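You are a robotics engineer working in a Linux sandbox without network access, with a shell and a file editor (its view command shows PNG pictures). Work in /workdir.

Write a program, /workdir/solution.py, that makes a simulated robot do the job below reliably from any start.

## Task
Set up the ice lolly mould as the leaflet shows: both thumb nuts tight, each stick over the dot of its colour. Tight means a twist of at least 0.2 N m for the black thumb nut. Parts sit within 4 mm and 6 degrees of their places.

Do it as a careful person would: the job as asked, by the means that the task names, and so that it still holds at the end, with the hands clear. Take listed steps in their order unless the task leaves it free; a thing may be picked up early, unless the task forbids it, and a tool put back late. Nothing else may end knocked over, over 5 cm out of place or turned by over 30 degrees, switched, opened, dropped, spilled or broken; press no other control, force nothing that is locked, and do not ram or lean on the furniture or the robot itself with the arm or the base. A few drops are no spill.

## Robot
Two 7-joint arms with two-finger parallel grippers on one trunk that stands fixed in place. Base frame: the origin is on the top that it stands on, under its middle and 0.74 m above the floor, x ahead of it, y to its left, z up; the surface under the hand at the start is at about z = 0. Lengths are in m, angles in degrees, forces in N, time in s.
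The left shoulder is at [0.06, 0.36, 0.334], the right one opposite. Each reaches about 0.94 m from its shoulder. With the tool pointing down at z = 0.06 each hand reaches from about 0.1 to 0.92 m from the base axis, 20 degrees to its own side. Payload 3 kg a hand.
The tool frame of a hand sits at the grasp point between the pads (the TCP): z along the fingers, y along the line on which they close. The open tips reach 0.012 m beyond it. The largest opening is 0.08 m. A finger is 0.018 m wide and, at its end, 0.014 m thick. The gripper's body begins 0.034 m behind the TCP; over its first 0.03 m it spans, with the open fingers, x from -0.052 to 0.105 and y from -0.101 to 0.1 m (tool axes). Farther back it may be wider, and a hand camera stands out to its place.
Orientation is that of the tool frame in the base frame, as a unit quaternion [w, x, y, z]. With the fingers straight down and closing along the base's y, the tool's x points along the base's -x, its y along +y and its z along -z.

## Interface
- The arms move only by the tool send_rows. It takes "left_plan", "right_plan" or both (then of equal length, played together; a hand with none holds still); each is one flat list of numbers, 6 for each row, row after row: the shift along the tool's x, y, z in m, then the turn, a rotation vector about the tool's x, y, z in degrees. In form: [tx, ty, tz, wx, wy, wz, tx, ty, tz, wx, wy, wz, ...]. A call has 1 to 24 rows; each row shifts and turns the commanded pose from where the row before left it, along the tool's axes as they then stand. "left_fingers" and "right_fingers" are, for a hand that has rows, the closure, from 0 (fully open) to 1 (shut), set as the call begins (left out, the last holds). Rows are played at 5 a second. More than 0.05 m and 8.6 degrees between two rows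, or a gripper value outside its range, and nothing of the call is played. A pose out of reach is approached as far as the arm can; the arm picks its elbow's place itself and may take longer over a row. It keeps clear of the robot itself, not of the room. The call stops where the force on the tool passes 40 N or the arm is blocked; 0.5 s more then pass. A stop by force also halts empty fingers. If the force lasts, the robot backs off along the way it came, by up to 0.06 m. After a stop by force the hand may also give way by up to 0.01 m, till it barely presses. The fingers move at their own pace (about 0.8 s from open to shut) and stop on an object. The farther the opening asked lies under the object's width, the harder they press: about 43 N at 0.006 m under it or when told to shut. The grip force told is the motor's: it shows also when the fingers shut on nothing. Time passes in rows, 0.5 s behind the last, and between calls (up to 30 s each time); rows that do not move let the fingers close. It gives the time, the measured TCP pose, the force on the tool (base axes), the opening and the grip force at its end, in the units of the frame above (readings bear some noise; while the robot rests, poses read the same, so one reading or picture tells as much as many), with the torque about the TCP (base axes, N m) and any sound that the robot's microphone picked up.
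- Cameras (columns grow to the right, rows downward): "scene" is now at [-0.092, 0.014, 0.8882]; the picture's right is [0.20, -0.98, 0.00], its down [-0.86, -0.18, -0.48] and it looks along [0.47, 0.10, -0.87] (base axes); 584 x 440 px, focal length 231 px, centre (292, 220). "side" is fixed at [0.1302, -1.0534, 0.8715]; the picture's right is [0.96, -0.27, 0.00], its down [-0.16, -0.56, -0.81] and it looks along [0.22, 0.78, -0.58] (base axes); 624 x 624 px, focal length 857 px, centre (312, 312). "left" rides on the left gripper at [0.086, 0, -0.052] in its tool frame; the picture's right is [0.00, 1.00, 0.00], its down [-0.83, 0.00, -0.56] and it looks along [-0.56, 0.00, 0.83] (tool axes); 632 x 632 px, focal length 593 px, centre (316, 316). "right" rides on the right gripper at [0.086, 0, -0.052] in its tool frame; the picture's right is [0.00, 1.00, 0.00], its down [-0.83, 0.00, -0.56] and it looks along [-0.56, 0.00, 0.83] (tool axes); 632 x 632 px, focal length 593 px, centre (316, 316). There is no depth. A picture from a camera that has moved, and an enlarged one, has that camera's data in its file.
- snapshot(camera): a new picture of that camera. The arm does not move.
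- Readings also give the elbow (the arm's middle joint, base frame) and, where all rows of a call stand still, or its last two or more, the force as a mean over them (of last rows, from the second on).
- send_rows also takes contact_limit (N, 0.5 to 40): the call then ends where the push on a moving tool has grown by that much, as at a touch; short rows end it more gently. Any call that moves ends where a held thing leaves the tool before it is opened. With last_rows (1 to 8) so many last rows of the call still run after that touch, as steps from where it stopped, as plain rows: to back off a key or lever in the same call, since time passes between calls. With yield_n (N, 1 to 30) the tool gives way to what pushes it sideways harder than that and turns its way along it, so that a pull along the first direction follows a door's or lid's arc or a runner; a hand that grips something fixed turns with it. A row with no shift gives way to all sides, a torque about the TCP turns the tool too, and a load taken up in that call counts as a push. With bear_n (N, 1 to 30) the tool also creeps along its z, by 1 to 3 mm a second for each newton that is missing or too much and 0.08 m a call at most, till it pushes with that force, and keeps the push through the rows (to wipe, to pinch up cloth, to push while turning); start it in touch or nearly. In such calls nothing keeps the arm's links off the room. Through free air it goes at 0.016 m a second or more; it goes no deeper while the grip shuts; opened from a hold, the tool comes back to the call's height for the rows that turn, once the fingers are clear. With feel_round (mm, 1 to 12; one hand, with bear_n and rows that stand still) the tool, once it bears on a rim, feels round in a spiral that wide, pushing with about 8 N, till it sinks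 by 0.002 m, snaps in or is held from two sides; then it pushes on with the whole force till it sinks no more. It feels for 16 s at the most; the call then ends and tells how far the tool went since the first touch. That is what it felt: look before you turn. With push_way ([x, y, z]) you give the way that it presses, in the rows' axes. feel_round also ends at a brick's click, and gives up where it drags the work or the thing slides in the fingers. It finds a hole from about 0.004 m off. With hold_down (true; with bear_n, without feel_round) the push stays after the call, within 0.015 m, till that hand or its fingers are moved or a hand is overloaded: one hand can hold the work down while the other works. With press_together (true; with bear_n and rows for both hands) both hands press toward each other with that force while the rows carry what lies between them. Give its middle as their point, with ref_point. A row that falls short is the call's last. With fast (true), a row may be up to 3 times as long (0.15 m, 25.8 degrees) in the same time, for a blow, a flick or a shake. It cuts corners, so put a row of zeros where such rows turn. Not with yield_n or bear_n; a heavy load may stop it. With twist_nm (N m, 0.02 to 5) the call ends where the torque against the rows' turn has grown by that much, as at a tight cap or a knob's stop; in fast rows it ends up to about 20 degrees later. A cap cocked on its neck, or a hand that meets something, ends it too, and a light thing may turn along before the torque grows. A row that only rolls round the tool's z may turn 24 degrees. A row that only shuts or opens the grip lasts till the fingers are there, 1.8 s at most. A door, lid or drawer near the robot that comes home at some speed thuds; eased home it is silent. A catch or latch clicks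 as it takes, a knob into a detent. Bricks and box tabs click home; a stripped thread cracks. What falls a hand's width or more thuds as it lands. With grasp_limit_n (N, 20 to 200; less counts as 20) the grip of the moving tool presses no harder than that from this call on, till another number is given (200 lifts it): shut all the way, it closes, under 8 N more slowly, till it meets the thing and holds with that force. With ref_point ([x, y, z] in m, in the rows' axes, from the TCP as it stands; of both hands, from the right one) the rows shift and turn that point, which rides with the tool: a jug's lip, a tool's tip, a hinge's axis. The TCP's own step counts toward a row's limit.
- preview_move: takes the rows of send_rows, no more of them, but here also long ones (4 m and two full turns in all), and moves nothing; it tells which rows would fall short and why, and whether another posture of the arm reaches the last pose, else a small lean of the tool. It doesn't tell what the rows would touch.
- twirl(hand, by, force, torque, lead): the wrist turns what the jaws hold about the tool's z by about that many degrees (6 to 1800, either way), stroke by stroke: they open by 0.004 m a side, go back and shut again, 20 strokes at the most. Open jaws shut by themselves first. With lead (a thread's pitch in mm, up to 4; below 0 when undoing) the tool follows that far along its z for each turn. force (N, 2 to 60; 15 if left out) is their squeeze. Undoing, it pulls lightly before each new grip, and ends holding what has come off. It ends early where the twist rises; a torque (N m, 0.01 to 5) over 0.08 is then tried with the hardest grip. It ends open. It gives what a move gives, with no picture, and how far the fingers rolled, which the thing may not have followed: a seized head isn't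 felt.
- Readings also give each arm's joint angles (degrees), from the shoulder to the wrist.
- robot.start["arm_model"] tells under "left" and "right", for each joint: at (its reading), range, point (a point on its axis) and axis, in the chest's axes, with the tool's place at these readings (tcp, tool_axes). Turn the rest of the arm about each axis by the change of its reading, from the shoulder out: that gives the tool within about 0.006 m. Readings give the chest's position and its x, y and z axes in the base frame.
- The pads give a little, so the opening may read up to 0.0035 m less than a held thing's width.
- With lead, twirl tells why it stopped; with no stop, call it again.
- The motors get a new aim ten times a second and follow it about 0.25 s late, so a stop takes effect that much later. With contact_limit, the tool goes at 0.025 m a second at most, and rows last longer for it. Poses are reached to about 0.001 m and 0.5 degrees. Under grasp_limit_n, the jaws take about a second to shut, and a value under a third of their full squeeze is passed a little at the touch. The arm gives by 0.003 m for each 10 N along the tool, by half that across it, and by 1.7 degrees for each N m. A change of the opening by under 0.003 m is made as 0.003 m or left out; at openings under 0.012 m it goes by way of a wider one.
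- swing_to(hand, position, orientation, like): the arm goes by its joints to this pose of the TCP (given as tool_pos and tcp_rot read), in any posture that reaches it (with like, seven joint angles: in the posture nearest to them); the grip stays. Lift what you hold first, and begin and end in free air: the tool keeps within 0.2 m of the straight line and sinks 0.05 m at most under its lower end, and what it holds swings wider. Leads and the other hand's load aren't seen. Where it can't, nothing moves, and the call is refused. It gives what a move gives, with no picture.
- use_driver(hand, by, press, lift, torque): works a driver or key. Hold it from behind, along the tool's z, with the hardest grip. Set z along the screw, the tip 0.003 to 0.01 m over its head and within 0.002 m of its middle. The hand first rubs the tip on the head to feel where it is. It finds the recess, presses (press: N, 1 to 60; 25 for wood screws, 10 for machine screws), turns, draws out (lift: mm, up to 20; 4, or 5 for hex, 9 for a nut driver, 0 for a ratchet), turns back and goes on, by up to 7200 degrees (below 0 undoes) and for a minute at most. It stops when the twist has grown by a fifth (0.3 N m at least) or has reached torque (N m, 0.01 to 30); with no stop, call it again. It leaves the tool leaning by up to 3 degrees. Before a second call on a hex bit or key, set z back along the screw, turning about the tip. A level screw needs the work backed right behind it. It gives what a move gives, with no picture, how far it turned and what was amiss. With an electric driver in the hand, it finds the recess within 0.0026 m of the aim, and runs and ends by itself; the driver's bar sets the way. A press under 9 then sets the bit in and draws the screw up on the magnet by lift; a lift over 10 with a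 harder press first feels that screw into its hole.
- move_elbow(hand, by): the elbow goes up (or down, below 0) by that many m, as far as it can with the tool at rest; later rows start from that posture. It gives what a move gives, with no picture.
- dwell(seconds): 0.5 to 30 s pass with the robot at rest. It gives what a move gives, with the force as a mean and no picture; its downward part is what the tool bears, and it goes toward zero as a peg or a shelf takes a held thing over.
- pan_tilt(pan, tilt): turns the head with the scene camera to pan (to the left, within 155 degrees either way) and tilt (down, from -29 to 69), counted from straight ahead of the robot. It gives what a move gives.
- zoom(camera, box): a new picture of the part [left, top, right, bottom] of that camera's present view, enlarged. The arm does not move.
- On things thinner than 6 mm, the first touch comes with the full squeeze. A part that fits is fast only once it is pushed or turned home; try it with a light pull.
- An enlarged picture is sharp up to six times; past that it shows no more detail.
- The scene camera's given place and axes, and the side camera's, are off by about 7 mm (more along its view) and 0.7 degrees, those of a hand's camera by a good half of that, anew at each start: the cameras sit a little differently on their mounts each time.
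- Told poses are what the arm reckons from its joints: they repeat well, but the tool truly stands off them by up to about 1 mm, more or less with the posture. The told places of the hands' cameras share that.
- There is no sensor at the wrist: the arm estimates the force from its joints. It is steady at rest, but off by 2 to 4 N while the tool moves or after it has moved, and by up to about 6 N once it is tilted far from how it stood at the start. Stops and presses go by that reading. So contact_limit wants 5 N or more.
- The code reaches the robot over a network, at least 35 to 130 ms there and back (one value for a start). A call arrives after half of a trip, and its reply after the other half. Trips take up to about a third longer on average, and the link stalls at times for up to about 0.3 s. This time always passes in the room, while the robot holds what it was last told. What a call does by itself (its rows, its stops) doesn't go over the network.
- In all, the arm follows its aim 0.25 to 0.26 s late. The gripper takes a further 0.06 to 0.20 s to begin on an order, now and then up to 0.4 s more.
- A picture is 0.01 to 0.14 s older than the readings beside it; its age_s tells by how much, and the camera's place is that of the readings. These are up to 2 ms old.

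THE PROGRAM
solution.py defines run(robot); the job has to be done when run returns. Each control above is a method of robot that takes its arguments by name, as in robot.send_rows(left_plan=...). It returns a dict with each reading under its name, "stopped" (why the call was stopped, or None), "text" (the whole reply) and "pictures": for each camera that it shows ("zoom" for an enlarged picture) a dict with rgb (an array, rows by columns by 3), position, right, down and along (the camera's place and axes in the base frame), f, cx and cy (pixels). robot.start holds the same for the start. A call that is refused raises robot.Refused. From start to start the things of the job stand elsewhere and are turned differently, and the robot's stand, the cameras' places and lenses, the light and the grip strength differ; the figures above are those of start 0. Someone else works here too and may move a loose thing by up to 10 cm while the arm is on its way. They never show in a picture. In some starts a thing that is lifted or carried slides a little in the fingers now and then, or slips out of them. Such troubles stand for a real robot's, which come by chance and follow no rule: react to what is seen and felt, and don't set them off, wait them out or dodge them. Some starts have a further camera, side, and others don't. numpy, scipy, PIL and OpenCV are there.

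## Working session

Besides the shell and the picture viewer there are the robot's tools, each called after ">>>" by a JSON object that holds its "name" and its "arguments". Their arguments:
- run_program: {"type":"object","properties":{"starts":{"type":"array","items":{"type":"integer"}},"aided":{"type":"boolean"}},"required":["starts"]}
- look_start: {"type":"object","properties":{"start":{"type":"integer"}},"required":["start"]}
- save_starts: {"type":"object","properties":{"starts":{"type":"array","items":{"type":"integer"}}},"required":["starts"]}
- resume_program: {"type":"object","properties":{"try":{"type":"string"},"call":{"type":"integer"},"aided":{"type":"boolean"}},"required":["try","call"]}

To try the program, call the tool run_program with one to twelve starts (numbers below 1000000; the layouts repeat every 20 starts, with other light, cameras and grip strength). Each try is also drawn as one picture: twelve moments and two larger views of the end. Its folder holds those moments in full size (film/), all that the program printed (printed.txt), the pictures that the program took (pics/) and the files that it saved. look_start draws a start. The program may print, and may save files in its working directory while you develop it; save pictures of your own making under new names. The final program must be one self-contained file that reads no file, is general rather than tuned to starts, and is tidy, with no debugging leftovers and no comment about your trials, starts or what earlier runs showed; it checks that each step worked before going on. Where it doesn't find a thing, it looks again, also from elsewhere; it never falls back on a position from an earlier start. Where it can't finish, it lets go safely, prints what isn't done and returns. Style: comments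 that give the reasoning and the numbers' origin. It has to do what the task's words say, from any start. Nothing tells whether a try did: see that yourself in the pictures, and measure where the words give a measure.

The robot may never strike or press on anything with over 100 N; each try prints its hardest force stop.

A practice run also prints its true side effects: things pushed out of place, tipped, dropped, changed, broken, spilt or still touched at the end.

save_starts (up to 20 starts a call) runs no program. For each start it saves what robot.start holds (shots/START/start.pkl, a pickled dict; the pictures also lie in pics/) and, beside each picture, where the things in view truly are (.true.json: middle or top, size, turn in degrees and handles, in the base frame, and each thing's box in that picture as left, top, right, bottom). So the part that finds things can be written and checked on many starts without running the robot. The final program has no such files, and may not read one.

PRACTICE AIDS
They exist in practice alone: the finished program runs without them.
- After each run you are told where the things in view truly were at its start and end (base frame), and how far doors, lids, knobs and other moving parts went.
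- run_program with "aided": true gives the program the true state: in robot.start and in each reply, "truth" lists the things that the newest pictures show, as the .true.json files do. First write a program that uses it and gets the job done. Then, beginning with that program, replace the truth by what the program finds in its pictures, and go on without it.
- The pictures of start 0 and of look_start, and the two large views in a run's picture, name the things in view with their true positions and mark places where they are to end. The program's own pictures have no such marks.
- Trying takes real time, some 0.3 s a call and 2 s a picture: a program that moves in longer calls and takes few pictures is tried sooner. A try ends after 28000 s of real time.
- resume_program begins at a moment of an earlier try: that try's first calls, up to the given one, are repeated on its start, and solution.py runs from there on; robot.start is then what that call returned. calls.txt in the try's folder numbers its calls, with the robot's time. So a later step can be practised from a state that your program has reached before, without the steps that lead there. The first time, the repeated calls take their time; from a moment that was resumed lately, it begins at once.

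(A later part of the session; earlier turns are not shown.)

>>> {"name": "run_program", "arguments": {"starts": [220,222,223,226,227,232,233,234,235,236,237,238], "aided": true}}

```text
start 220: the program ran to its end; ended at 1137 s after 773 calls; force stops 0; side effects: none; picture: runs/038_start220/film.png
truly, at the start (base frame, m): lolly mould frame middle [0.291, 0.13, 0.056], turned -90.0 degrees; lolly mould cup middle [0.406, 0.235, 0.041], turned -138.0 degrees; lolly stick middle [0.317, -0.189, 0.055], turned -76.0 degrees; lolly mould cup middle [0.184, 0.13, 0.041], turned -27.0 degrees; lolly stick middle [0.38, -0.112, 0.055], turned -76.0 degrees; lolly mould cup middle [0.47, 0.14, 0.041], turned -50.0 degrees; lolly stick middle [0.331, -0.248, 0.055], turned -76.0 degrees; lolly mould cup middle [0.232, 0.587, 0.041], turned -52.0 degrees; lolly stick middle [0.394, -0.17, 0.055], turned -76.0 degrees; lolly mould cup middle [0.149, 0.223, 0.041], turned 168.0 degrees; lolly stick middle [0.409, -0.228, 0.055], turned -76.0 degrees; lolly mould cup middle [0.531, 0.546, 0.041], turned 179.0 degrees; lolly stick middle [0.302, -0.131, 0.055], turned -76.0 degrees; stick guide bar middle [0.327, -0.313, 0.034], turned 14.0 degrees; black thumb nut middle [0.203, -0.169, 0.028], turned -76.0 degrees; black thumb nut middle [0.223, -0.247, 0.028], turned -76.0 degrees
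truly, at the end (base frame, m): lolly mould frame middle [0.287, 0.131, 0.056], turned -90.0 degrees; lolly mould cup middle [0.406, 0.235, 0.041], turned -138.0 degrees; lolly stick middle [0.317, -0.19, 0.055], turned -76.0 degrees; lolly mould cup middle [0.184, 0.13, 0.041], turned -27.0 degrees; lolly stick middle [0.38, -0.112, 0.055], turned -76.0 degrees; lolly mould cup middle [0.47, 0.14, 0.041], turned -50.0 degrees; lolly stick middle [0.331, -0.248, 0.055], turned -76.0 degrees; lolly mould cup middle [0.232, 0.587, 0.041], turned -52.0 degrees; lolly stick middle [0.394, -0.17, 0.055], turned -76.0 degrees; lolly mould cup middle [0.149, 0.223, 0.041], turned 168.0 degrees; lolly stick middle [0.409, -0.228, 0.055], turned -76.0 degrees; lolly mould cup middle [0.531, 0.546, 0.041], turned 179.0 degrees; lolly stick middle [0.302, -0.131, 0.055], turned -76.0 degrees; stick guide bar middle [0.287, 0.13, 0.095], turned 89.0 degrees; black thumb nut middle [0.288, 0.257, 0.107], turned -99.0 degrees; black thumb nut middle [0.286, 0.005, 0.107], turned -97.0 degrees
Trouble: the guide bar slipped out of the fingers.
undone: []

start 222: the program ran to its end; ended at 1514 s after 1003 calls; force stops 0; side effects: none; picture: runs/038_start222/film.png
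truly, at the start (base frame, m): lolly mould frame middle [0.315, 0.151, 0.056], turned 5.0 degrees; lolly mould cup middle [0.475, 0.329, 0.041], turned 24.0 degrees; lolly stick middle [0.325, -0.098, 0.055], turned -105.0 degrees; lolly mould cup middle [0.285, 0.53, 0.045], turned -90.0 degrees; lolly stick middle [0.418, -0.06, 0.055], turned -105.0 degrees; lolly mould cup middle [0.286, 0.317, 0.041], turned -90.0 degrees; lolly stick middle [0.31, -0.156, 0.055], turned -105.0 degrees; lolly mould cup middle [0.339, 0.727, 0.041], turned -13.0 degrees; lolly stick middle [0.402, -0.118, 0.055], turned -105.0 degrees; lolly mould cup middle [0.485, 0.726, 0.041], turned 163.0 degrees; lolly stick middle [0.387, -0.176, 0.055], turned -105.0 degrees; lolly mould cup middle [0.513, 0.503, 0.041], turned 158.0 degrees; lolly stick middle [0.341, -0.04, 0.055], turned -105.0 degrees; stick guide bar middle [0.274, -0.211, 0.034], turned -15.0 degrees; black thumb nut middle [0.236, -0.025, 0.028], turned -105.0 degrees; black thumb nut middle [0.215, -0.102, 0.028], turned -105.0 degrees
truly, at the end (base frame, m): lolly mould frame middle [0.316, 0.148, 0.056], turned 5.0 degrees; lolly mould cup middle [0.475, 0.329, 0.041], turned 24.0 degrees; lolly stick middle [0.325, -0.098, 0.055], turned -105.0 degrees; lolly mould cup middle [0.285, 0.53, 0.045], turned -90.0 degrees; lolly stick middle [0.418, -0.06, 0.055], turned -105.0 degrees; lolly mould cup middle [0.286, 0.317, 0.041], turned -90.0 degrees; lolly stick middle [0.31, -0.156, 0.055], turned -105.0 degrees; lolly mould cup middle [0.339, 0.727, 0.041], turned -13.0 degrees; lolly stick middle [0.402, -0.118, 0.055], turned -105.0 degrees; lolly mould cup middle [0.485, 0.726, 0.041], turned 163.0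 degrees; lolly stick middle [0.387, -0.176, 0.055], turned -105.0 degrees; lolly mould cup middle [0.513, 0.503, 0.041], turned 158.0 degrees; lolly stick middle [0.341, -0.04, 0.055], turned -105.0 degrees; stick guide bar middle [0.315, 0.148, 0.095], turned -175.0 degrees; black thumb nut middle [0.19, 0.137, 0.107], turned 142.0 degrees; black thumb nut middle [0.441, 0.16, 0.107], turned -33.0 degrees
Trouble: the thumb nut slipped out of the fingers.
Trouble: no loose thumb nut was found.
undone: []

start 223: the program ran to its end; ended at 1385 s after 881 calls; force stops 0; side effects: none; picture: runs/038_start223/film.png
truly, at the start (base frame, m): lolly mould frame middle [0.22, 0.016, 0.056], turned 16.0 degrees; lolly mould cup middle [0.33, 0.531, 0.041], turned 74.0 degrees; lolly stick middle [0.335, -0.237, 0.055], turned -84.0 degrees; lolly mould cup middle [0.285, 0.33, 0.045], turned -90.0 degrees; lolly stick middle [0.408, -0.169, 0.055], turned -84.0 degrees; lolly mould cup middle [0.438, -0.046, 0.041], turned -154.0 degrees; lolly stick middle [0.341, -0.296, 0.055], turned -84.0 degrees; lolly mould cup middle [0.224, 0.158, 0.041], turned -101.0 degrees; lolly stick middle [0.415, -0.228, 0.055], turned -84.0 degrees; lolly mould cup middle [0.405, 0.33, 0.045], turned -90.0 degrees; lolly stick middle [0.421, -0.288, 0.055], turned -84.0 degrees; lolly mould cup middle [0.458, 0.023, 0.041], turned -110.0 degrees; lolly stick middle [0.329, -0.177, 0.055], turned -84.0 degrees; stick guide bar middle [0.328, -0.361, 0.034], turned 6.0 degrees; black thumb nut middle [0.226, -0.201, 0.028], turned -84.0 degrees; black thumb nut middle [0.234, -0.28, 0.028], turned -84.0 degrees
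truly, at the end (base frame, m): lolly mould frame middle [0.217, 0.014, 0.056], turned 16.0 degrees; lolly mould cup middle [0.33, 0.531, 0.041], turned 74.0 degrees; lolly stick middle [0.335, -0.237, 0.055], turned -84.0 degrees; lolly mould cup middle [0.285, 0.33, 0.045], turned -90.0 degrees; lolly stick middle [0.408, -0.169, 0.055], turned -84.0 degrees; lolly mould cup middle [0.438, -0.046, 0.041], turned -154.0 degrees; lolly stick middle [0.599, -0.271, 0.006], turned -120.0 degrees; lolly mould cup middle [0.224, 0.158, 0.041], turned -101.0 degrees; lolly stick middle [0.415, -0.228, 0.055], turned -84.0 degrees; lolly mould cup middle [0.405, 0.33, 0.045], turned -90.0 degrees; lolly stick middle [0.421, -0.288, 0.055], turned -84.0 degrees; lolly mould cup middle [0.458, 0.023, 0.041], turned -110.0 degrees; lolly stick middle [0.329, -0.177, 0.055], turned -84.0 degrees; stick guide bar middle [0.217, 0.014, 0.095], turned -164.0 degrees; black thumb nut middle [0.338, 0.049, 0.107], turned 152.0 degrees; black thumb nut middle [0.097, -0.022, 0.107], turned -27.0 degrees
Trouble: the thumb nut is not where it was.
undone: []

start 226: the program ran to its end; ended at 1512 s after 960 calls; force stops 0; side effects: none; picture: runs/038_start226/film.png
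truly, at the start (base frame, m): lolly mould frame middle [0.35, 0.23, 0.056], turned -90.0 degrees; lolly mould cup middle [0.528, 0.547, 0.041], turned -78.0 degrees; lolly stick middle [0.331, -0.063, 0.055], turned -100.0 degrees; lolly mould cup middle [0.399, 0.74, 0.041], turned -69.0 degrees; lolly stick middle [0.42, -0.017, 0.055], turned -100.0 degrees; lolly mould cup middle [0.18, 0.453, 0.041], turned 145.0 degrees; lolly stick middle [0.321, -0.122, 0.055], turned -100.0 degrees; lolly mould cup middle [0.153, 0.69, 0.041], turned -56.0 degrees; lolly stick middle [0.41, -0.076, 0.055], turned -100.0 degrees; lolly mould cup middle [0.222, 0.2, 0.041], turned 46.0 degrees; lolly stick middle [0.4, -0.135, 0.055], turned -100.0 degrees; lolly mould cup middle [0.477, 0.202, 0.041], turned -22.0 degrees; lolly stick middle [0.341, -0.004, 0.055], turned -100.0 degrees; stick guide bar middle [0.291, -0.18, 0.034], turned -10.0 degrees; black thumb nut middle [0.236, 0.002, 0.028], turned -100.0 degrees; black thumb nut middle [0.222, -0.077, 0.028], turned -100.0 degrees
truly, at the end (base frame, m): lolly mould frame middle [0.35, 0.228, 0.056], turned -91.0 degrees; lolly mould cup middle [0.528, 0.547, 0.041], turned -78.0 degrees; lolly stick middle [0.331, -0.063, 0.055], turned -100.0 degrees; lolly mould cup middle [0.399, 0.74, 0.041], turned -69.0 degrees; lolly stick middle [0.42, -0.017, 0.055], turned -100.0 degrees; lolly mould cup middle [0.18, 0.453, 0.041], turned 145.0 degrees; lolly stick middle [0.321, -0.122, 0.055], turned -100.0 degrees; lolly mould cup middle [0.153, 0.69, 0.041], turned -56.0 degrees; lolly stick middle [0.41, -0.076, 0.055], turned -100.0 degrees; lolly mould cup middle [0.222, 0.2, 0.041], turned 46.0 degrees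; lolly stick middle [0.4, -0.136, 0.055], turned -100.0 degrees; lolly mould cup middle [0.477, 0.202, 0.041], turned -22.0 degrees; lolly stick middle [0.341, -0.004, 0.055], turned -100.0 degrees; stick guide bar middle [0.35, 0.229, 0.095], turned 89.0 degrees; black thumb nut middle [0.351, 0.354, 0.107], turned 76.0 degrees; black thumb nut middle [0.348, 0.102, 0.107], turned -149.0 degrees
Trouble: the thumb nut slipped out of the fingers.
Trouble: the thumb nut has slid in the fingers.
Trouble: the thumb nut has turned in the fingers.
Trouble: the thumb nut is not where it was.
undone: []

start 227: the program ran to its end; ended at 1081 s after 761 calls; force stops 0; side effects: none; picture: runs/038_start227/film.png
truly, at the start (base frame, m): lolly mould frame middle [0.297, 0.0, 0.056], turned -93.0 degrees; lolly mould cup middle [0.15, 0.147, 0.041], turned -176.0 degrees; lolly stick middle [0.37, -0.268, 0.055], turned -89.0 degrees; lolly mould cup middle [0.16, 0.046, 0.041], turned -25.0 degrees; lolly stick middle [0.449, -0.207, 0.055], turned -89.0 degrees; lolly mould cup middle [0.472, 0.003, 0.041], turned -3.0 degrees; lolly stick middle [0.371, -0.328, 0.055], turned -89.0 degrees; lolly mould cup middle [0.468, 0.522, 0.041], turned 36.0 degrees; lolly stick middle [0.45, -0.267, 0.055], turned -89.0 degrees; lolly mould cup middle [0.509, 0.289, 0.041], turned -169.0 degrees; lolly stick middle [0.451, -0.327, 0.055], turned -89.0 degrees; lolly mould cup middle [0.441, -0.072, 0.041], turned 7.0 degrees; lolly stick middle [0.369, -0.208, 0.055], turned -89.0 degrees; stick guide bar middle [0.352, -0.391, 0.034], turned 1.0 degrees; black thumb nut middle [0.265, -0.222, 0.028], turned -89.0 degrees; black thumb nut middle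 [0.266, -0.302, 0.028], turned -89.0 degrees
truly, at the end (base frame, m): lolly mould frame middle [0.294, -0.004, 0.056], turned -94.0 degrees; lolly mould cup middle [0.15, 0.147, 0.041], turned -176.0 degrees; lolly stick middle [0.37, -0.268, 0.055], turned -89.0 degrees; lolly mould cup middle [0.16, 0.046, 0.041], turned -25.0 degrees; lolly stick middle [0.449, -0.207, 0.055], turned -89.0 degrees; lolly mould cup middle [0.472, 0.003, 0.041], turned -3.0 degrees; lolly stick middle [0.371, -0.328, 0.055], turned -89.0 degrees; lolly mould cup middle [0.468, 0.522, 0.041], turned 36.0 degrees; lolly stick middle [0.45, -0.267, 0.055], turned -89.0 degrees; lolly mould cup middle [0.509, 0.289, 0.041], turned -169.0 degrees; lolly stick middle [0.451, -0.327, 0.055], turned -89.0 degrees; lolly mould cup middle [0.441, -0.072, 0.041], turned 7.0 degrees; lolly stick middle [0.369, -0.208, 0.055], turned -89.0 degrees; stick guide bar middle [0.294, -0.003, 0.095], turned 85.0 degrees; black thumb nut middle [0.303, 0.122, 0.107], turned -142.0 degrees; black thumb nut middle [0.284, -0.129, 0.107], turned -100.0 degrees
undone: []

start 232: the program ran to its end; ended at 993 s after 751 calls; force stops 0; side effects: none; picture: runs/038_start232/film.png
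truly, at the start (base frame, m): lolly mould frame middle [0.347, 0.206, 0.056], turned -90.0 degrees; lolly mould cup middle [0.181, 0.43, 0.041], turned 171.0 degrees; lolly stick middle [0.284, -0.088, 0.055], turned -98.0 degrees; lolly mould cup middle [0.285, 0.53, 0.045], turned -90.0 degrees; lolly stick middle [0.371, -0.039, 0.055], turned -98.0 degrees; lolly mould cup middle [0.225, 0.198, 0.041], turned -171.0 degrees; lolly stick middle [0.275, -0.147, 0.055], turned -98.0 degrees; lolly mould cup middle [0.15, 0.696, 0.041], turned -93.0 degrees; lolly stick middle [0.363, -0.099, 0.055], turned -98.0 degrees; lolly mould cup middle [0.35, 0.734, 0.041], turned -82.0 degrees; lolly stick middle [0.354, -0.158, 0.055], turned -98.0 degrees; lolly mould cup middle [0.457, 0.085, 0.041], turned 139.0 degrees; lolly stick middle [0.292, -0.028, 0.055], turned -98.0 degrees; stick guide bar middle [0.247, -0.206, 0.034], turned -8.0 degrees; black thumb nut middle [0.186, -0.026, 0.028], turned -98.0 degrees; black thumb nut middle [0.175, -0.105, 0.028], turned -98.0 degrees
truly, at the end (base frame, m): lolly mould frame middle [0.344, 0.206, 0.056], turned -91.0 degrees; lolly mould cup middle [0.181, 0.43, 0.041], turned 171.0 degrees; lolly stick middle [0.284, -0.088, 0.055], turned -98.0 degrees; lolly mould cup middle [0.285, 0.53, 0.045], turned -90.0 degrees; lolly stick middle [0.371, -0.04, 0.055], turned -98.0 degrees; lolly mould cup middle [0.225, 0.198, 0.041], turned -171.0 degrees; lolly stick middle [0.275, -0.147, 0.055], turned -98.0 degrees; lolly mould cup middle [0.15, 0.696, 0.041], turned -93.0 degrees; lolly stick middle [0.363, -0.099, 0.055], turned -98.0 degrees; lolly mould cup middle [0.35, 0.734, 0.041], turned -82.0 degrees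; lolly stick middle [0.354, -0.158, 0.055], turned -98.0 degrees; lolly mould cup middle [0.457, 0.085, 0.041], turned 139.0 degrees; lolly stick middle [0.292, -0.028, 0.055], turned -98.0 degrees; stick guide bar middle [0.344, 0.207, 0.095], turned 89.0 degrees; black thumb nut middle [0.345, 0.332, 0.107], turned 91.0 degrees; black thumb nut middle [0.343, 0.08, 0.107], turned -112.0 degrees
undone: []

start 233: the program ran to its end; ended at 1033 s after 722 calls; force stops 0; side effects: none; picture: runs/038_start233/film.png
truly, at the start (base frame, m): lolly mould frame middle [0.352, -0.016, 0.056], turned -169.0 degrees; lolly mould cup middle [0.302, 0.404, 0.045], turned -89.0 degrees; lolly stick middle [0.371, -0.28, 0.055], turned -100.0 degrees; lolly mould cup middle [0.159, 0.115, 0.041], turned -3.0 degrees; lolly stick middle [0.46, -0.234, 0.055], turned -100.0 degrees; lolly mould cup middle [0.191, 0.284, 0.041], turned -105.0 degrees; lolly stick middle [0.361, -0.339, 0.055], turned -100.0 degrees; lolly mould cup middle [0.342, 0.529, 0.041], turned -97.0 degrees; lolly stick middle [0.45, -0.293, 0.055], turned -100.0 degrees; lolly mould cup middle [0.583, 0.4, 0.041], turned 111.0 degrees; lolly stick middle [0.44, -0.352, 0.055], turned -100.0 degrees; lolly mould cup middle [0.223, 0.129, 0.041], turned 43.0 degrees; lolly stick middle [0.381, -0.221, 0.055], turned -100.0 degrees; stick guide bar middle [0.331, -0.398, 0.034], turned -10.0 degrees; black thumb nut middle [0.275, -0.216, 0.028], turned -100.0 degrees; black thumb nut middle [0.262, -0.295, 0.028], turned -100.0 degrees
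truly, at the end (base frame, m): lolly mould frame middle [0.352, -0.015, 0.056], turned -169.0 degrees; lolly mould cup middle [0.302, 0.404, 0.045], turned -89.0 degrees; lolly stick middle [0.371, -0.28, 0.055], turned -100.0 degrees; lolly mould cup middle [0.159, 0.115, 0.041], turned -3.0 degrees; lolly stick middle [0.46, -0.234, 0.055], turned -100.0 degrees; lolly mould cup middle [0.191, 0.284, 0.041], turned -105.0 degrees; lolly stick middle [0.361, -0.339, 0.055], turned -100.0 degrees; lolly mould cup middle [0.342, 0.529, 0.041], turned -97.0 degrees; lolly stick middle [0.45, -0.293, 0.055], turned -100.0 degrees; lolly mould cup middle [0.583, 0.4, 0.041], turned 111.0 degrees; lolly stick middle [0.44, -0.353, 0.055], turned -100.0 degrees; lolly mould cup middle [0.223, 0.129, 0.041], turned 43.0 degrees; lolly stick middle [0.381, -0.221, 0.055], turned -100.0 degrees; stick guide bar middle [0.351, -0.015, 0.095], turned -169.0 degrees; black thumb nut middle [0.475, 0.009, 0.107], turned 159.0 degrees; black thumb nut middle [0.228, -0.038, 0.107], turned 54.0 degrees
undone: []

start 234: the program ran to its end; ended at 999 s after 733 calls; force stops 0; side effects: none; picture: runs/038_start234/film.png
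truly, at the start (base frame, m): lolly mould frame middle [0.342, -0.119, 0.056], turned 175.0 degrees; lolly mould cup middle [0.28, 0.047, 0.041], turned -125.0 degrees; lolly stick middle [0.358, -0.375, 0.055], turned -111.0 degrees; lolly mould cup middle [0.381, 0.389, 0.041], turned 27.0 degrees; lolly stick middle [0.454, -0.348, 0.055], turned -111.0 degrees; lolly mould cup middle [0.205, -0.016, 0.041], turned 93.0 degrees; lolly stick middle [0.336, -0.431, 0.055], turned -111.0 degrees; lolly mould cup middle [0.405, 0.31, 0.045], turned -90.0 degrees; lolly stick middle [0.432, -0.404, 0.055], turned -111.0 degrees; lolly mould cup middle [0.236, 0.398, 0.041], turned 69.0 degrees; lolly stick middle [0.411, -0.46, 0.055], turned -111.0 degrees; lolly mould cup middle [0.442, 0.036, 0.041], turned 127.0 degrees; lolly stick middle [0.379, -0.319, 0.055], turned -111.0 degrees; stick guide bar middle [0.295, -0.483, 0.034], turned -21.0 degrees; black thumb nut middle [0.277, -0.294, 0.028], turned -111.0 degrees; black thumb nut middle [0.248, -0.368, 0.028], turned -111.0 degrees
truly, at the end (base frame, m): lolly mould frame middle [0.342, -0.12, 0.056], turned 174.0 degrees; lolly mould cup middle [0.28, 0.047, 0.041], turned -125.0 degrees; lolly stick middle [0.358, -0.375, 0.055], turned -111.0 degrees; lolly mould cup middle [0.381, 0.389, 0.041], turned 27.0 degrees; lolly stick middle [0.454, -0.348, 0.055], turned -111.0 degrees; lolly mould cup middle [0.205, -0.016, 0.041], turned 93.0 degrees; lolly stick middle [0.336, -0.431, 0.055], turned -111.0 degrees; lolly mould cup middle [0.405, 0.31, 0.045], turned -90.0 degrees; lolly stick middle [0.432, -0.404, 0.055], turned -111.0 degrees; lolly mould cup middle [0.236, 0.398, 0.041],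 turned 69.0 degrees; lolly stick middle [0.411, -0.46, 0.055], turned -111.0 degrees; lolly mould cup middle [0.442, 0.036, 0.041], turned 127.0 degrees; lolly stick middle [0.379, -0.32, 0.055], turned -111.0 degrees; stick guide bar middle [0.342, -0.12, 0.095], turned -6.0 degrees; black thumb nut middle [0.467, -0.132, 0.107], turned 37.0 degrees; black thumb nut middle [0.216, -0.108, 0.107], turned 6.0 degrees
undone: []

start 235: the program ran to its end; ended at 1221 s after 796 calls; force stops 0; side effects: none; picture: runs/038_start235/film.png
truly, at the start (base frame, m): lolly mould frame middle [0.325, -0.175, 0.056], turned -90.0 degrees; lolly mould cup middle [0.33, 0.312, 0.041], turned -59.0 degrees; lolly stick middle [0.352, -0.498, 0.055], turned -109.0 degrees; lolly mould cup middle [0.285, 0.13, 0.045], turned -90.0 degrees; lolly stick middle [0.447, -0.467, 0.055], turned -109.0 degrees; lolly mould cup middle [0.445, -0.175, 0.041], turned 59.0 degrees; lolly stick middle [0.332, -0.555, 0.055], turned -109.0 degrees; lolly mould cup middle [0.405, 0.21, 0.045], turned -90.0 degrees; lolly stick middle [0.427, -0.524, 0.055], turned -109.0 degrees; lolly mould cup middle [0.13, -0.077, 0.041], turned 9.0 degrees; lolly stick middle [0.408, -0.581, 0.055], turned -109.0 degrees; lolly mould cup middle [0.159, -0.218, 0.041], turned -81.0 degrees; lolly stick middle [0.371, -0.442, 0.055], turned -109.0 degrees; stick guide bar middle [0.293, -0.608, 0.034], turned -19.0 degrees; black thumb nut middle [0.267, -0.42, 0.028], turned -109.0 degrees; black thumb nut middle [0.242, -0.496, 0.028], turned -109.0 degrees
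truly, at the end (base frame, m): lolly mould frame middle [0.323, -0.173, 0.056], turned -90.0 degrees; lolly mould cup middle [0.33, 0.312, 0.041], turned -59.0 degrees; lolly stick middle [0.351, -0.498, 0.055], turned -109.0 degrees; lolly mould cup middle [0.285, 0.13, 0.045], turned -90.0 degrees; lolly stick middle [0.447, -0.467, 0.055], turned -109.0 degrees; lolly mould cup middle [0.445, -0.175, 0.041], turned 59.0 degrees; lolly stick middle [0.332, -0.555, 0.055], turned -109.0 degrees; lolly mould cup middle [0.405, 0.21, 0.045], turned -90.0 degrees; lolly stick middle [0.427, -0.524, 0.055], turned -109.0 degrees; lolly mould cup middle [0.13, -0.077, 0.041], turned 9.0 degrees; lolly stick middle [0.408, -0.581, 0.055], turned -109.0 degrees; lolly mould cup middle [0.159, -0.218, 0.041], turned -81.0 degrees; lolly stick middle [0.371, -0.442, 0.055], turned -109.0 degrees; stick guide bar middle [0.323, -0.172, 0.095], turned 90.0 degrees; black thumb nut middle [0.323, -0.299, 0.107], turned -74.0 degrees; black thumb nut middle [0.322, -0.047, 0.107], turned -41.0 degrees
Trouble: the right arm fell short: the pose is out of its reach.
undone: []

start 236: the program ran to its end; ended at 1313 s after 860 calls; force stops 0; side effects: none; picture: runs/038_start236/film.png
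truly, at the start (base frame, m): lolly mould frame middle [0.365, -0.234, 0.056], turned -87.0 degrees; lolly mould cup middle [0.328, 0.297, 0.041], turned 128.0 degrees; lolly stick middle [0.286, -0.542, 0.055], turned -100.0 degrees; lolly mould cup middle [0.108, -0.102, 0.041], turned -159.0 degrees; lolly stick middle [0.376, -0.497, 0.055], turned -100.0 degrees; lolly mould cup middle [0.236, -0.124, 0.041], turned -8.0 degrees; lolly stick middle [0.275, -0.601, 0.055], turned -100.0 degrees; lolly mould cup middle [0.355, 0.16, 0.045], turned -90.0 degrees; lolly stick middle [0.365, -0.556, 0.055], turned -100.0 degrees; lolly mould cup middle [0.207, -0.193, 0.041], turned -82.0 degrees; lolly stick middle [0.354, -0.615, 0.055], turned -100.0 degrees; lolly mould cup middle [0.173, -0.116, 0.041], turned -10.0 degrees; lolly stick middle [0.297, -0.483, 0.055], turned -100.0 degrees; stick guide bar middle [0.245, -0.659, 0.034], turned -10.0 degrees; black thumb nut middle [0.191, -0.477, 0.028], turned -100.0 degrees; black thumb nut middle [0.177, -0.555, 0.028], turned -100.0 degrees
truly, at the end (base frame, m): lolly mould frame middle [0.365, -0.234, 0.056], turned -87.0 degrees; lolly mould cup middle [0.328, 0.297, 0.041], turned 128.0 degrees; lolly stick middle [0.286, -0.542, 0.055], turned -100.0 degrees; lolly mould cup middle [0.108, -0.102, 0.041], turned -159.0 degrees; lolly stick middle [0.376, -0.497, 0.055], turned -100.0 degrees; lolly mould cup middle [0.236, -0.124, 0.041], turned -8.0 degrees; lolly stick middle [0.275, -0.601, 0.055], turned -100.0 degrees; lolly mould cup middle [0.355, 0.16, 0.045], turned -90.0 degrees; lolly stick middle [0.365, -0.556, 0.055], turned -100.0 degrees; lolly mould cup middle [0.207, -0.193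, 0.041], turned -82.0 degrees; lolly stick middle [0.354, -0.615, 0.055], turned -100.0 degrees; lolly mould cup middle [0.173, -0.116, 0.041], turned -10.0 degrees; lolly stick middle [0.297, -0.483, 0.055], turned -100.0 degrees; stick guide bar middle [0.365, -0.234, 0.095], turned 92.0 degrees; black thumb nut middle [0.37, -0.36, 0.107], turned -41.0 degrees; black thumb nut middle [0.359, -0.108, 0.107], turned 136.0 degrees
Trouble: the thumb nut has slid in the fingers.
Trouble: the thumb nut is not where it was.
undone: []

start 237: the program ran to its end; ended at 1405 s after 786 calls; force stops 0; side effects: none; picture: runs/038_start237/film.png
truly, at the start (base frame, m): lolly mould frame middle [0.31, 0.219, 0.056], turned 0.0 degrees; lolly stick middle [0.287, -0.036, 0.055], turned -67.0 degrees; lolly mould cup middle [0.267, 0.718, 0.041], turned 66.0 degrees; lolly stick middle [0.337, 0.05, 0.055], turned -67.0 degrees; lolly mould cup middle [0.3, 0.485, 0.045], turned -90.0 degrees; lolly stick middle [0.31, -0.091, 0.055], turned -67.0 degrees; lolly mould cup middle [0.419, 0.645, 0.045], turned -90.0 degrees; lolly stick middle [0.36, -0.005, 0.055], turned -67.0 degrees; lolly mould cup middle [0.42, 0.565, 0.045], turned -90.0 degrees; lolly stick middle [0.384, -0.06, 0.055], turned -67.0 degrees; lolly mould cup middle [0.42, 0.485, 0.045], turned -90.0 degrees; lolly stick middle [0.263, 0.019, 0.055], turned -67.0 degrees; stick guide bar middle [0.316, -0.157, 0.034], turned 23.0 degrees; black thumb nut middle [0.172, -0.033, 0.028], turned -67.0 degrees; black thumb nut middle [0.202, -0.107, 0.028], turned -67.0 degrees; lolly leaflet middle [0.607, 0.191, 0.133], turned -89.0 degrees
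truly, at the end (base frame, m): lolly mould frame middle [0.309, 0.219, 0.056], turned -1.0 degrees; lolly stick middle [0.287, -0.036, 0.055], turned -67.0 degrees; lolly mould cup middle [0.267, 0.718, 0.041], turned 66.0 degrees; lolly stick middle [0.337, 0.05, 0.055], turned -67.0 degrees; lolly mould cup middle [0.3, 0.485, 0.045], turned -90.0 degrees; lolly stick middle [0.31, -0.091, 0.055], turned -67.0 degrees; lolly mould cup middle [0.419, 0.645, 0.045], turned -90.0 degrees; lolly stick middle [0.36, -0.005, 0.055], turned -67.0 degrees; lolly mould cup middle [0.42, 0.565, 0.045], turned -90.0 degrees; lolly stick middle [0.384, -0.06, 0.055], turned -67.0 degrees; lolly mould cup middle [0.42, 0.485, 0.045], turned -90.0 degrees; lolly stick middle [0.263, 0.019, 0.055], turned -67.0 degrees; stick guide bar middle [0.309, 0.22, 0.095], turned 179.0 degrees; black thumb nut middle [0.183, 0.221, 0.107], turned -83.0 degrees; black thumb nut middle [0.435, 0.218, 0.107], turned -15.0 degrees; gingerbread gable middle [0.235, -0.864, 0.063], turned -90.0 degrees
undone: []

start 238: the program ran to its end; ended at 1541 s after 882 calls; force stops 0; side effects: none; picture: runs/038_start238/film.png
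truly, at the start (base frame, m): lolly mould frame middle [0.16, -0.134, 0.056], turned 3.0 degrees; lolly mould cup middle [0.411, -0.007, 0.041], turned -44.0 degrees; lolly stick middle [0.355, -0.364, 0.055], turned -89.0 degrees; lolly mould cup middle [0.204, 0.024, 0.041], turned 3.0 degrees; lolly stick middle [0.434, -0.302, 0.055], turned -89.0 degrees; lolly mould cup middle [0.113, 0.238, 0.041], turned 6.0 degrees; lolly stick middle [0.356, -0.424, 0.055], turned -89.0 degrees; lolly mould cup middle [0.426, 0.407, 0.041], turned -178.0 degrees; lolly stick middle [0.435, -0.362, 0.055], turned -89.0 degrees; lolly mould cup middle [0.328, -0.029, 0.041], turned -77.0 degrees; lolly stick middle [0.436, -0.422, 0.055], turned -89.0 degrees; lolly mould cup middle [0.43, -0.146, 0.041], turned 112.0 degrees; lolly stick middle [0.354, -0.304, 0.055], turned -89.0 degrees; stick guide bar middle [0.337, -0.487, 0.034], turned 1.0 degrees; black thumb nut middle [0.249, -0.319, 0.028], turned -89.0 degrees; black thumb nut middle [0.25, -0.399, 0.028], turned -89.0 degrees
truly, at the end (base frame, m): lolly mould frame middle [0.161, -0.132, 0.056], turned 4.0 degrees; lolly mould cup middle [0.411, -0.007, 0.041], turned -44.0 degrees; lolly stick middle [0.355, -0.364, 0.055], turned -89.0 degrees; lolly mould cup middle [0.204, 0.024, 0.041], turned 3.0 degrees; lolly stick middle [0.434, -0.302, 0.055], turned -89.0 degrees; lolly mould cup middle [0.113, 0.238, 0.041], turned 6.0 degrees; lolly stick middle [0.356, -0.424, 0.055], turned -89.0 degrees; lolly mould cup middle [0.426, 0.407, 0.041], turned -178.0 degrees; lolly stick middle [0.435, -0.362, 0.055], turned -89.0 degrees; lolly mould cup middle [0.328, -0.029, 0.041], turned -77.0 degrees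; lolly stick middle [0.436, -0.422, 0.055], turned -89.0 degrees; lolly mould cup middle [0.43, -0.146, 0.041], turned 112.0 degrees; lolly stick middle [0.354, -0.304, 0.055], turned -89.0 degrees; stick guide bar middle [0.162, -0.132, 0.095], turned -176.0 degrees; black thumb nut middle [0.035, -0.14, 0.107], turned -82.0 degrees; black thumb nut middle [0.287, -0.123, 0.107], turned 154.0 degrees
Trouble: the guide bar slipped out of the fingers.
undone: []
```

```bash
cd /workdir && cp final.py solution.py && python3 t32.py 038; cat runs/038_start223/printed.txt | tail -5
```

```text
 -29 on                     back                   
 -26 on                     back -0.05 sd 0.12 n 92
 -23 on  0.10 sd 0.12 n 97  back -0.10 sd 0.11 n 95
 -20 on  0.15 sd 0.13 n 98  back -0.15 sd 0.12 n 95
 -17 on  0.21 sd 0.13 n137  back -0.16 sd 0.13 n 95
 -14 on  0.25 sd 0.14 n127  back -0.21 sd 0.12 n 97
 -11 on  0.31 sd 0.13 n114  back -0.28 sd 0.13 n 93
  -8 on  0.38 sd 0.13 n 98  back -0.30 sd 0.12 n 97
  -5 on  0.42 sd 0.14 n133  back -0.30 sd 0.17 n115
  -2 on  0.35 sd 0.18 n192  back -0.26 sd 0.22 n123
   1 on  0.38 sd 0.19 n 90  back -0.25 sd 0.15 n 34
   4 on  0.51 sd 0.20 n 29  back                   
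   7 on  0.49 sd 0.15 n 31  back                   
  10 on  0.51 sd 0.12 n 17  back                   
  13 on  0.57 sd 0.13 n 13  back                   
  16 on                     back                   
  19 on                     back                   
  22 on                     back                   
  25 on                     back                   
  28 on                     back                   
per nut: twist at the end angle, as half the difference of the on and back lines (offset cancels)
220 right on 0.57 back -0.15 -> 0.36
220 right on 0.61 back -0.21 -> 0.41
222 left on 0.44 back -0.38 -> 0.41
222 right on 0.54 back -0.45 -> 0.50
223 left on 0.46 back -0.43 -> 0.45
223 right on 0.54 back -0.40 -> 0.47
226 right on 0.57 back -0.17 -> 0.37
226 right on 0.67 back -0.13 -> 0.40
227 left on 0.30 back -0.30 -> 0.30
227 right on 0.39 back -0.27 -> 0.33
232 right on 0.46 back -0.33 -> 0.40
232 right on 0.45 back -0.31 -> 0.38
233 left on 0.25 back -0.34 -> 0.29
233 right on 0.46 back -0.24 -> 0.35
234 left on 0.45 back -0.41 -> 0.43
234 right on 0.56 back -0.29 -> 0.42
235 left on 0.59 back -0.28 -> 0.43
235 left on 0.54 back -0.26 -> 0.40
236 right on 0.61 back -0.13 -> 0.37
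236 left on 0.45 back -0.31 -> 0.38
237 left on 0.61 back -0.22 -> 0.42
237 right on 0.59 back -0.29 -> 0.44
238 left on 0.46 back -0.48 -> 0.47
238 left on 0.41 back -0.44 -> 0.43
min 0.29 mean 0.40 max 0.50
Trouble: the thumb nut is not where it was.
undone: []
```

View /workdir/runs/038_start223/film.png

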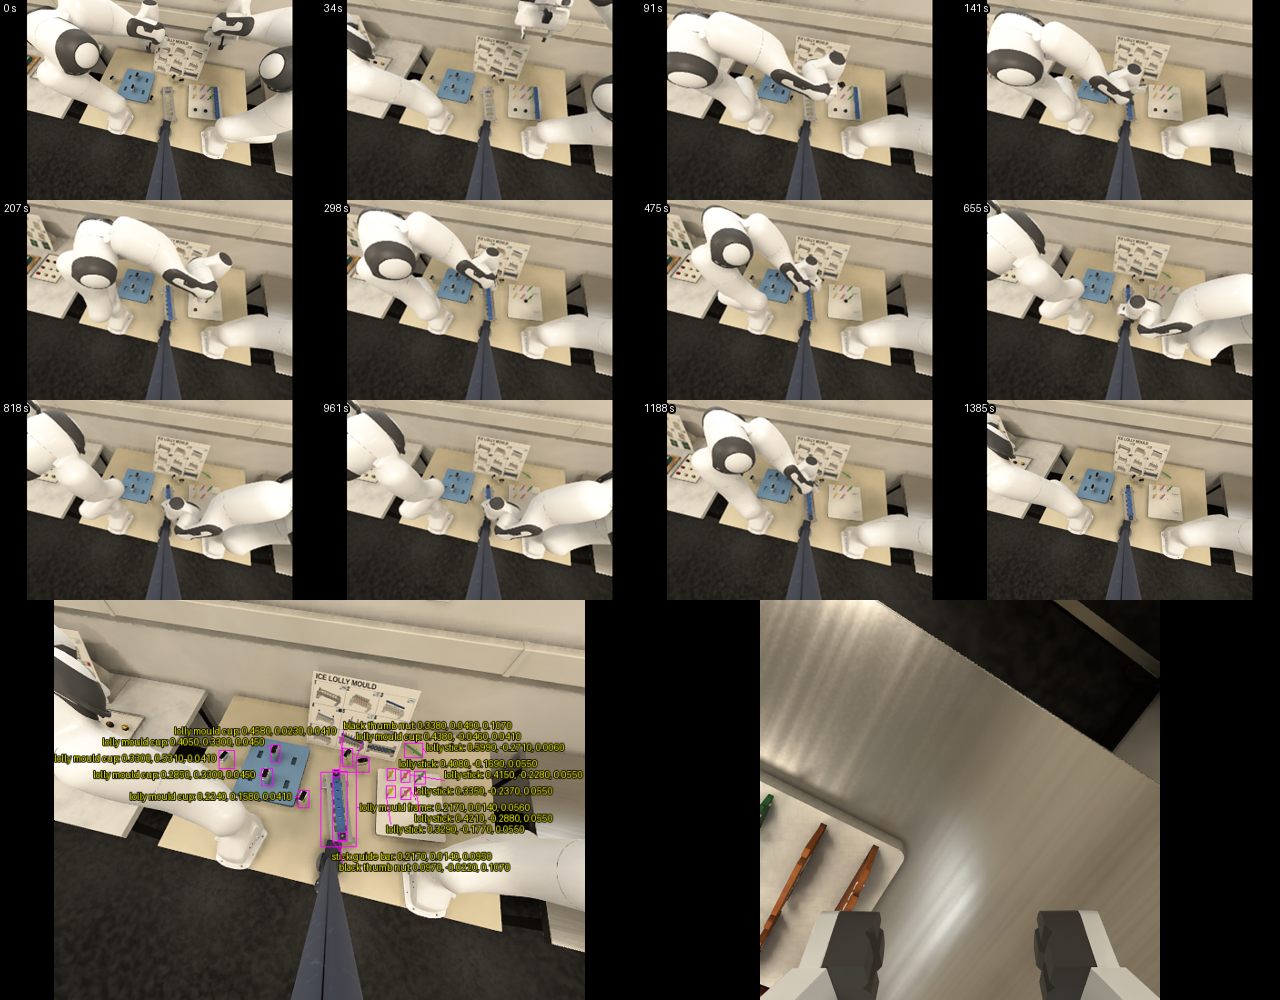

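```bash
cd /workdir && awk '$2>470 && $2<665' runs/038_start223/calls.txt | awk '{printf "%s:%s:%s ",$1,$2,substr($4,1,5)}' | fold -w 220 | head -20; ls runs/038_start223/pics | grep png | awk -F_ '$1>270 && $1<450' | tr '\n' ' '
```

```text
241:475.2:twirl 242:479.8:send_ 243:488.2:twirl 244:493.0:send_ 245:501.7:twirl 246:506.2:send_ 247:523.4:twirl 248:524.7:send_ 249:525.5:send_ 250:525.5:snaps 251:528.9:send_ 252:530.4:send_ 253:531.2:send_ 254:533.1:se
nd_ 255:533.8:send_ 256:535.1:send_ 257:535.9:send_ 258:536.6:send_ 259:537.4:send_ 260:538.1:send_ 261:538.9:send_ 262:540.1:send_ 263:541.1:send_ 264:542.4:send_ 265:543.2:send_ 266:543.2:snaps 267:558.2:send_ 268:559.
8:swing 269:561.6:swing 270:565.5:swing 271:566.2:send_ 272:566.3:snaps 273:568.5:send_ 274:569.2:send_ 275:569.3:snaps 276:571.7:send_ 277:572.7:send_ 278:573.4:send_ 279:573.5:snaps 280:574.6:send_ 281:576.4:send_ 282:
582.3:swing 283:583.0:send_ 284:583.1:snaps 285:585.1:send_ 286:585.9:send_ 287:585.9:snaps 288:588.2:send_ 289:589.2:send_ 290:590.3:send_ 291:592.3:send_ 292:594.7:swing 293:595.5:send_ 294:595.5:snaps 295:598.4:swing 
296:599.2:send_ 297:599.2:snaps 298:602.7:swing 299:603.4:send_ 300:603.5:snaps 301:611.9:send_ 302:614.3:swing 303:615.1:send_ 304:615.1:snaps 305:621.8:send_ 306:622.5:send_ 307:622.6:snaps 308:625.0:send_ 309:625.9:se
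nd_ 310:626.7:send_ 311:626.7:snaps 312:627.9:send_ 313:629.8:send_ 314:632.1:swing 315:632.8:send_ 316:632.9:snaps 317:634.3:send_ 318:635.0:send_ 319:635.1:snaps 320:635.9:send_ 321:636.6:send_ 322:636.7:snaps 323:638.
6:send_ 324:642.8:send_ 325:643.7:send_ 326:644.9:send_ 327:645.8:send_ 328:646.6:send_ 329:646.6:snaps 330:647.9:send_ 331:651.8:swing 332:652.9:send_ 333:653.7:send_ 334:653.7:snaps 335:654.7:send_ 336:656.5:send_ 337:
657.2:send_ 338:663.9:twirl 290_left.png 307_left.png 314_right.png 317_right.png 321_right.png 326_right.png 329_right.png 337_right.png 340_right.png 343_right.png 347_right.png 351_right.png 355_right.png 360_right.png 363_right.png 366_right.png 373_right.png 378_right.png 441_right.png 
```

```bash
cd /workdir && python3 - <<'EOF'
import cv2,numpy as np
ims=[]
for n in (314,317,321,326,329,337,340,343):
    im=cv2.resize(cv2.imread(f'runs/038_start223/pics/{n}_right.png'),(316,316)); cv2.putText(im,str(n),(4,16),0,.6,(0,0,255),2); ims.append(im)
cv2.imwrite('v/a.png',np.vstack([np.hstack(ims[:4]),np.hstack(ims[4:])]))
EOF
```

```text
(no output)
```

View /workdir/v/a.png

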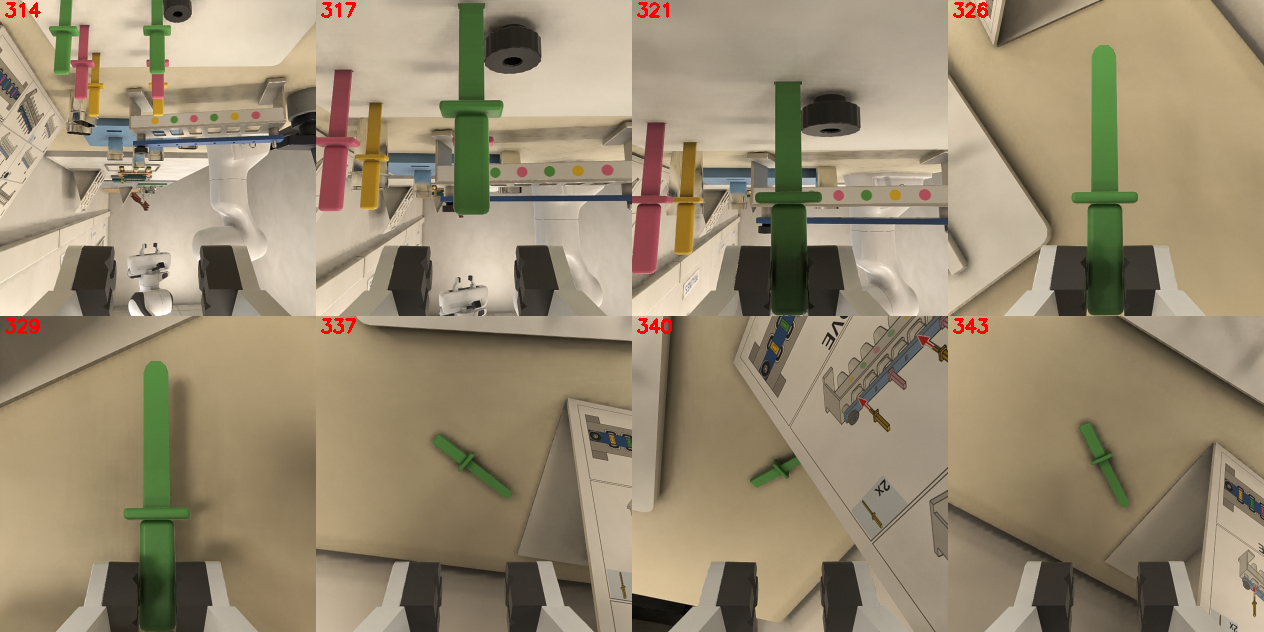

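```bash
cd /workdir && cmp final.py solution.py && rm -rf src_039 && cp -r src src_039 && ls runs | sed 's/.*start//' | sort -n | uniq | tail -12 | tr '\n' ' '
```

```text
226 227 228 229 230 232 233 234 235 236 237 238 
```

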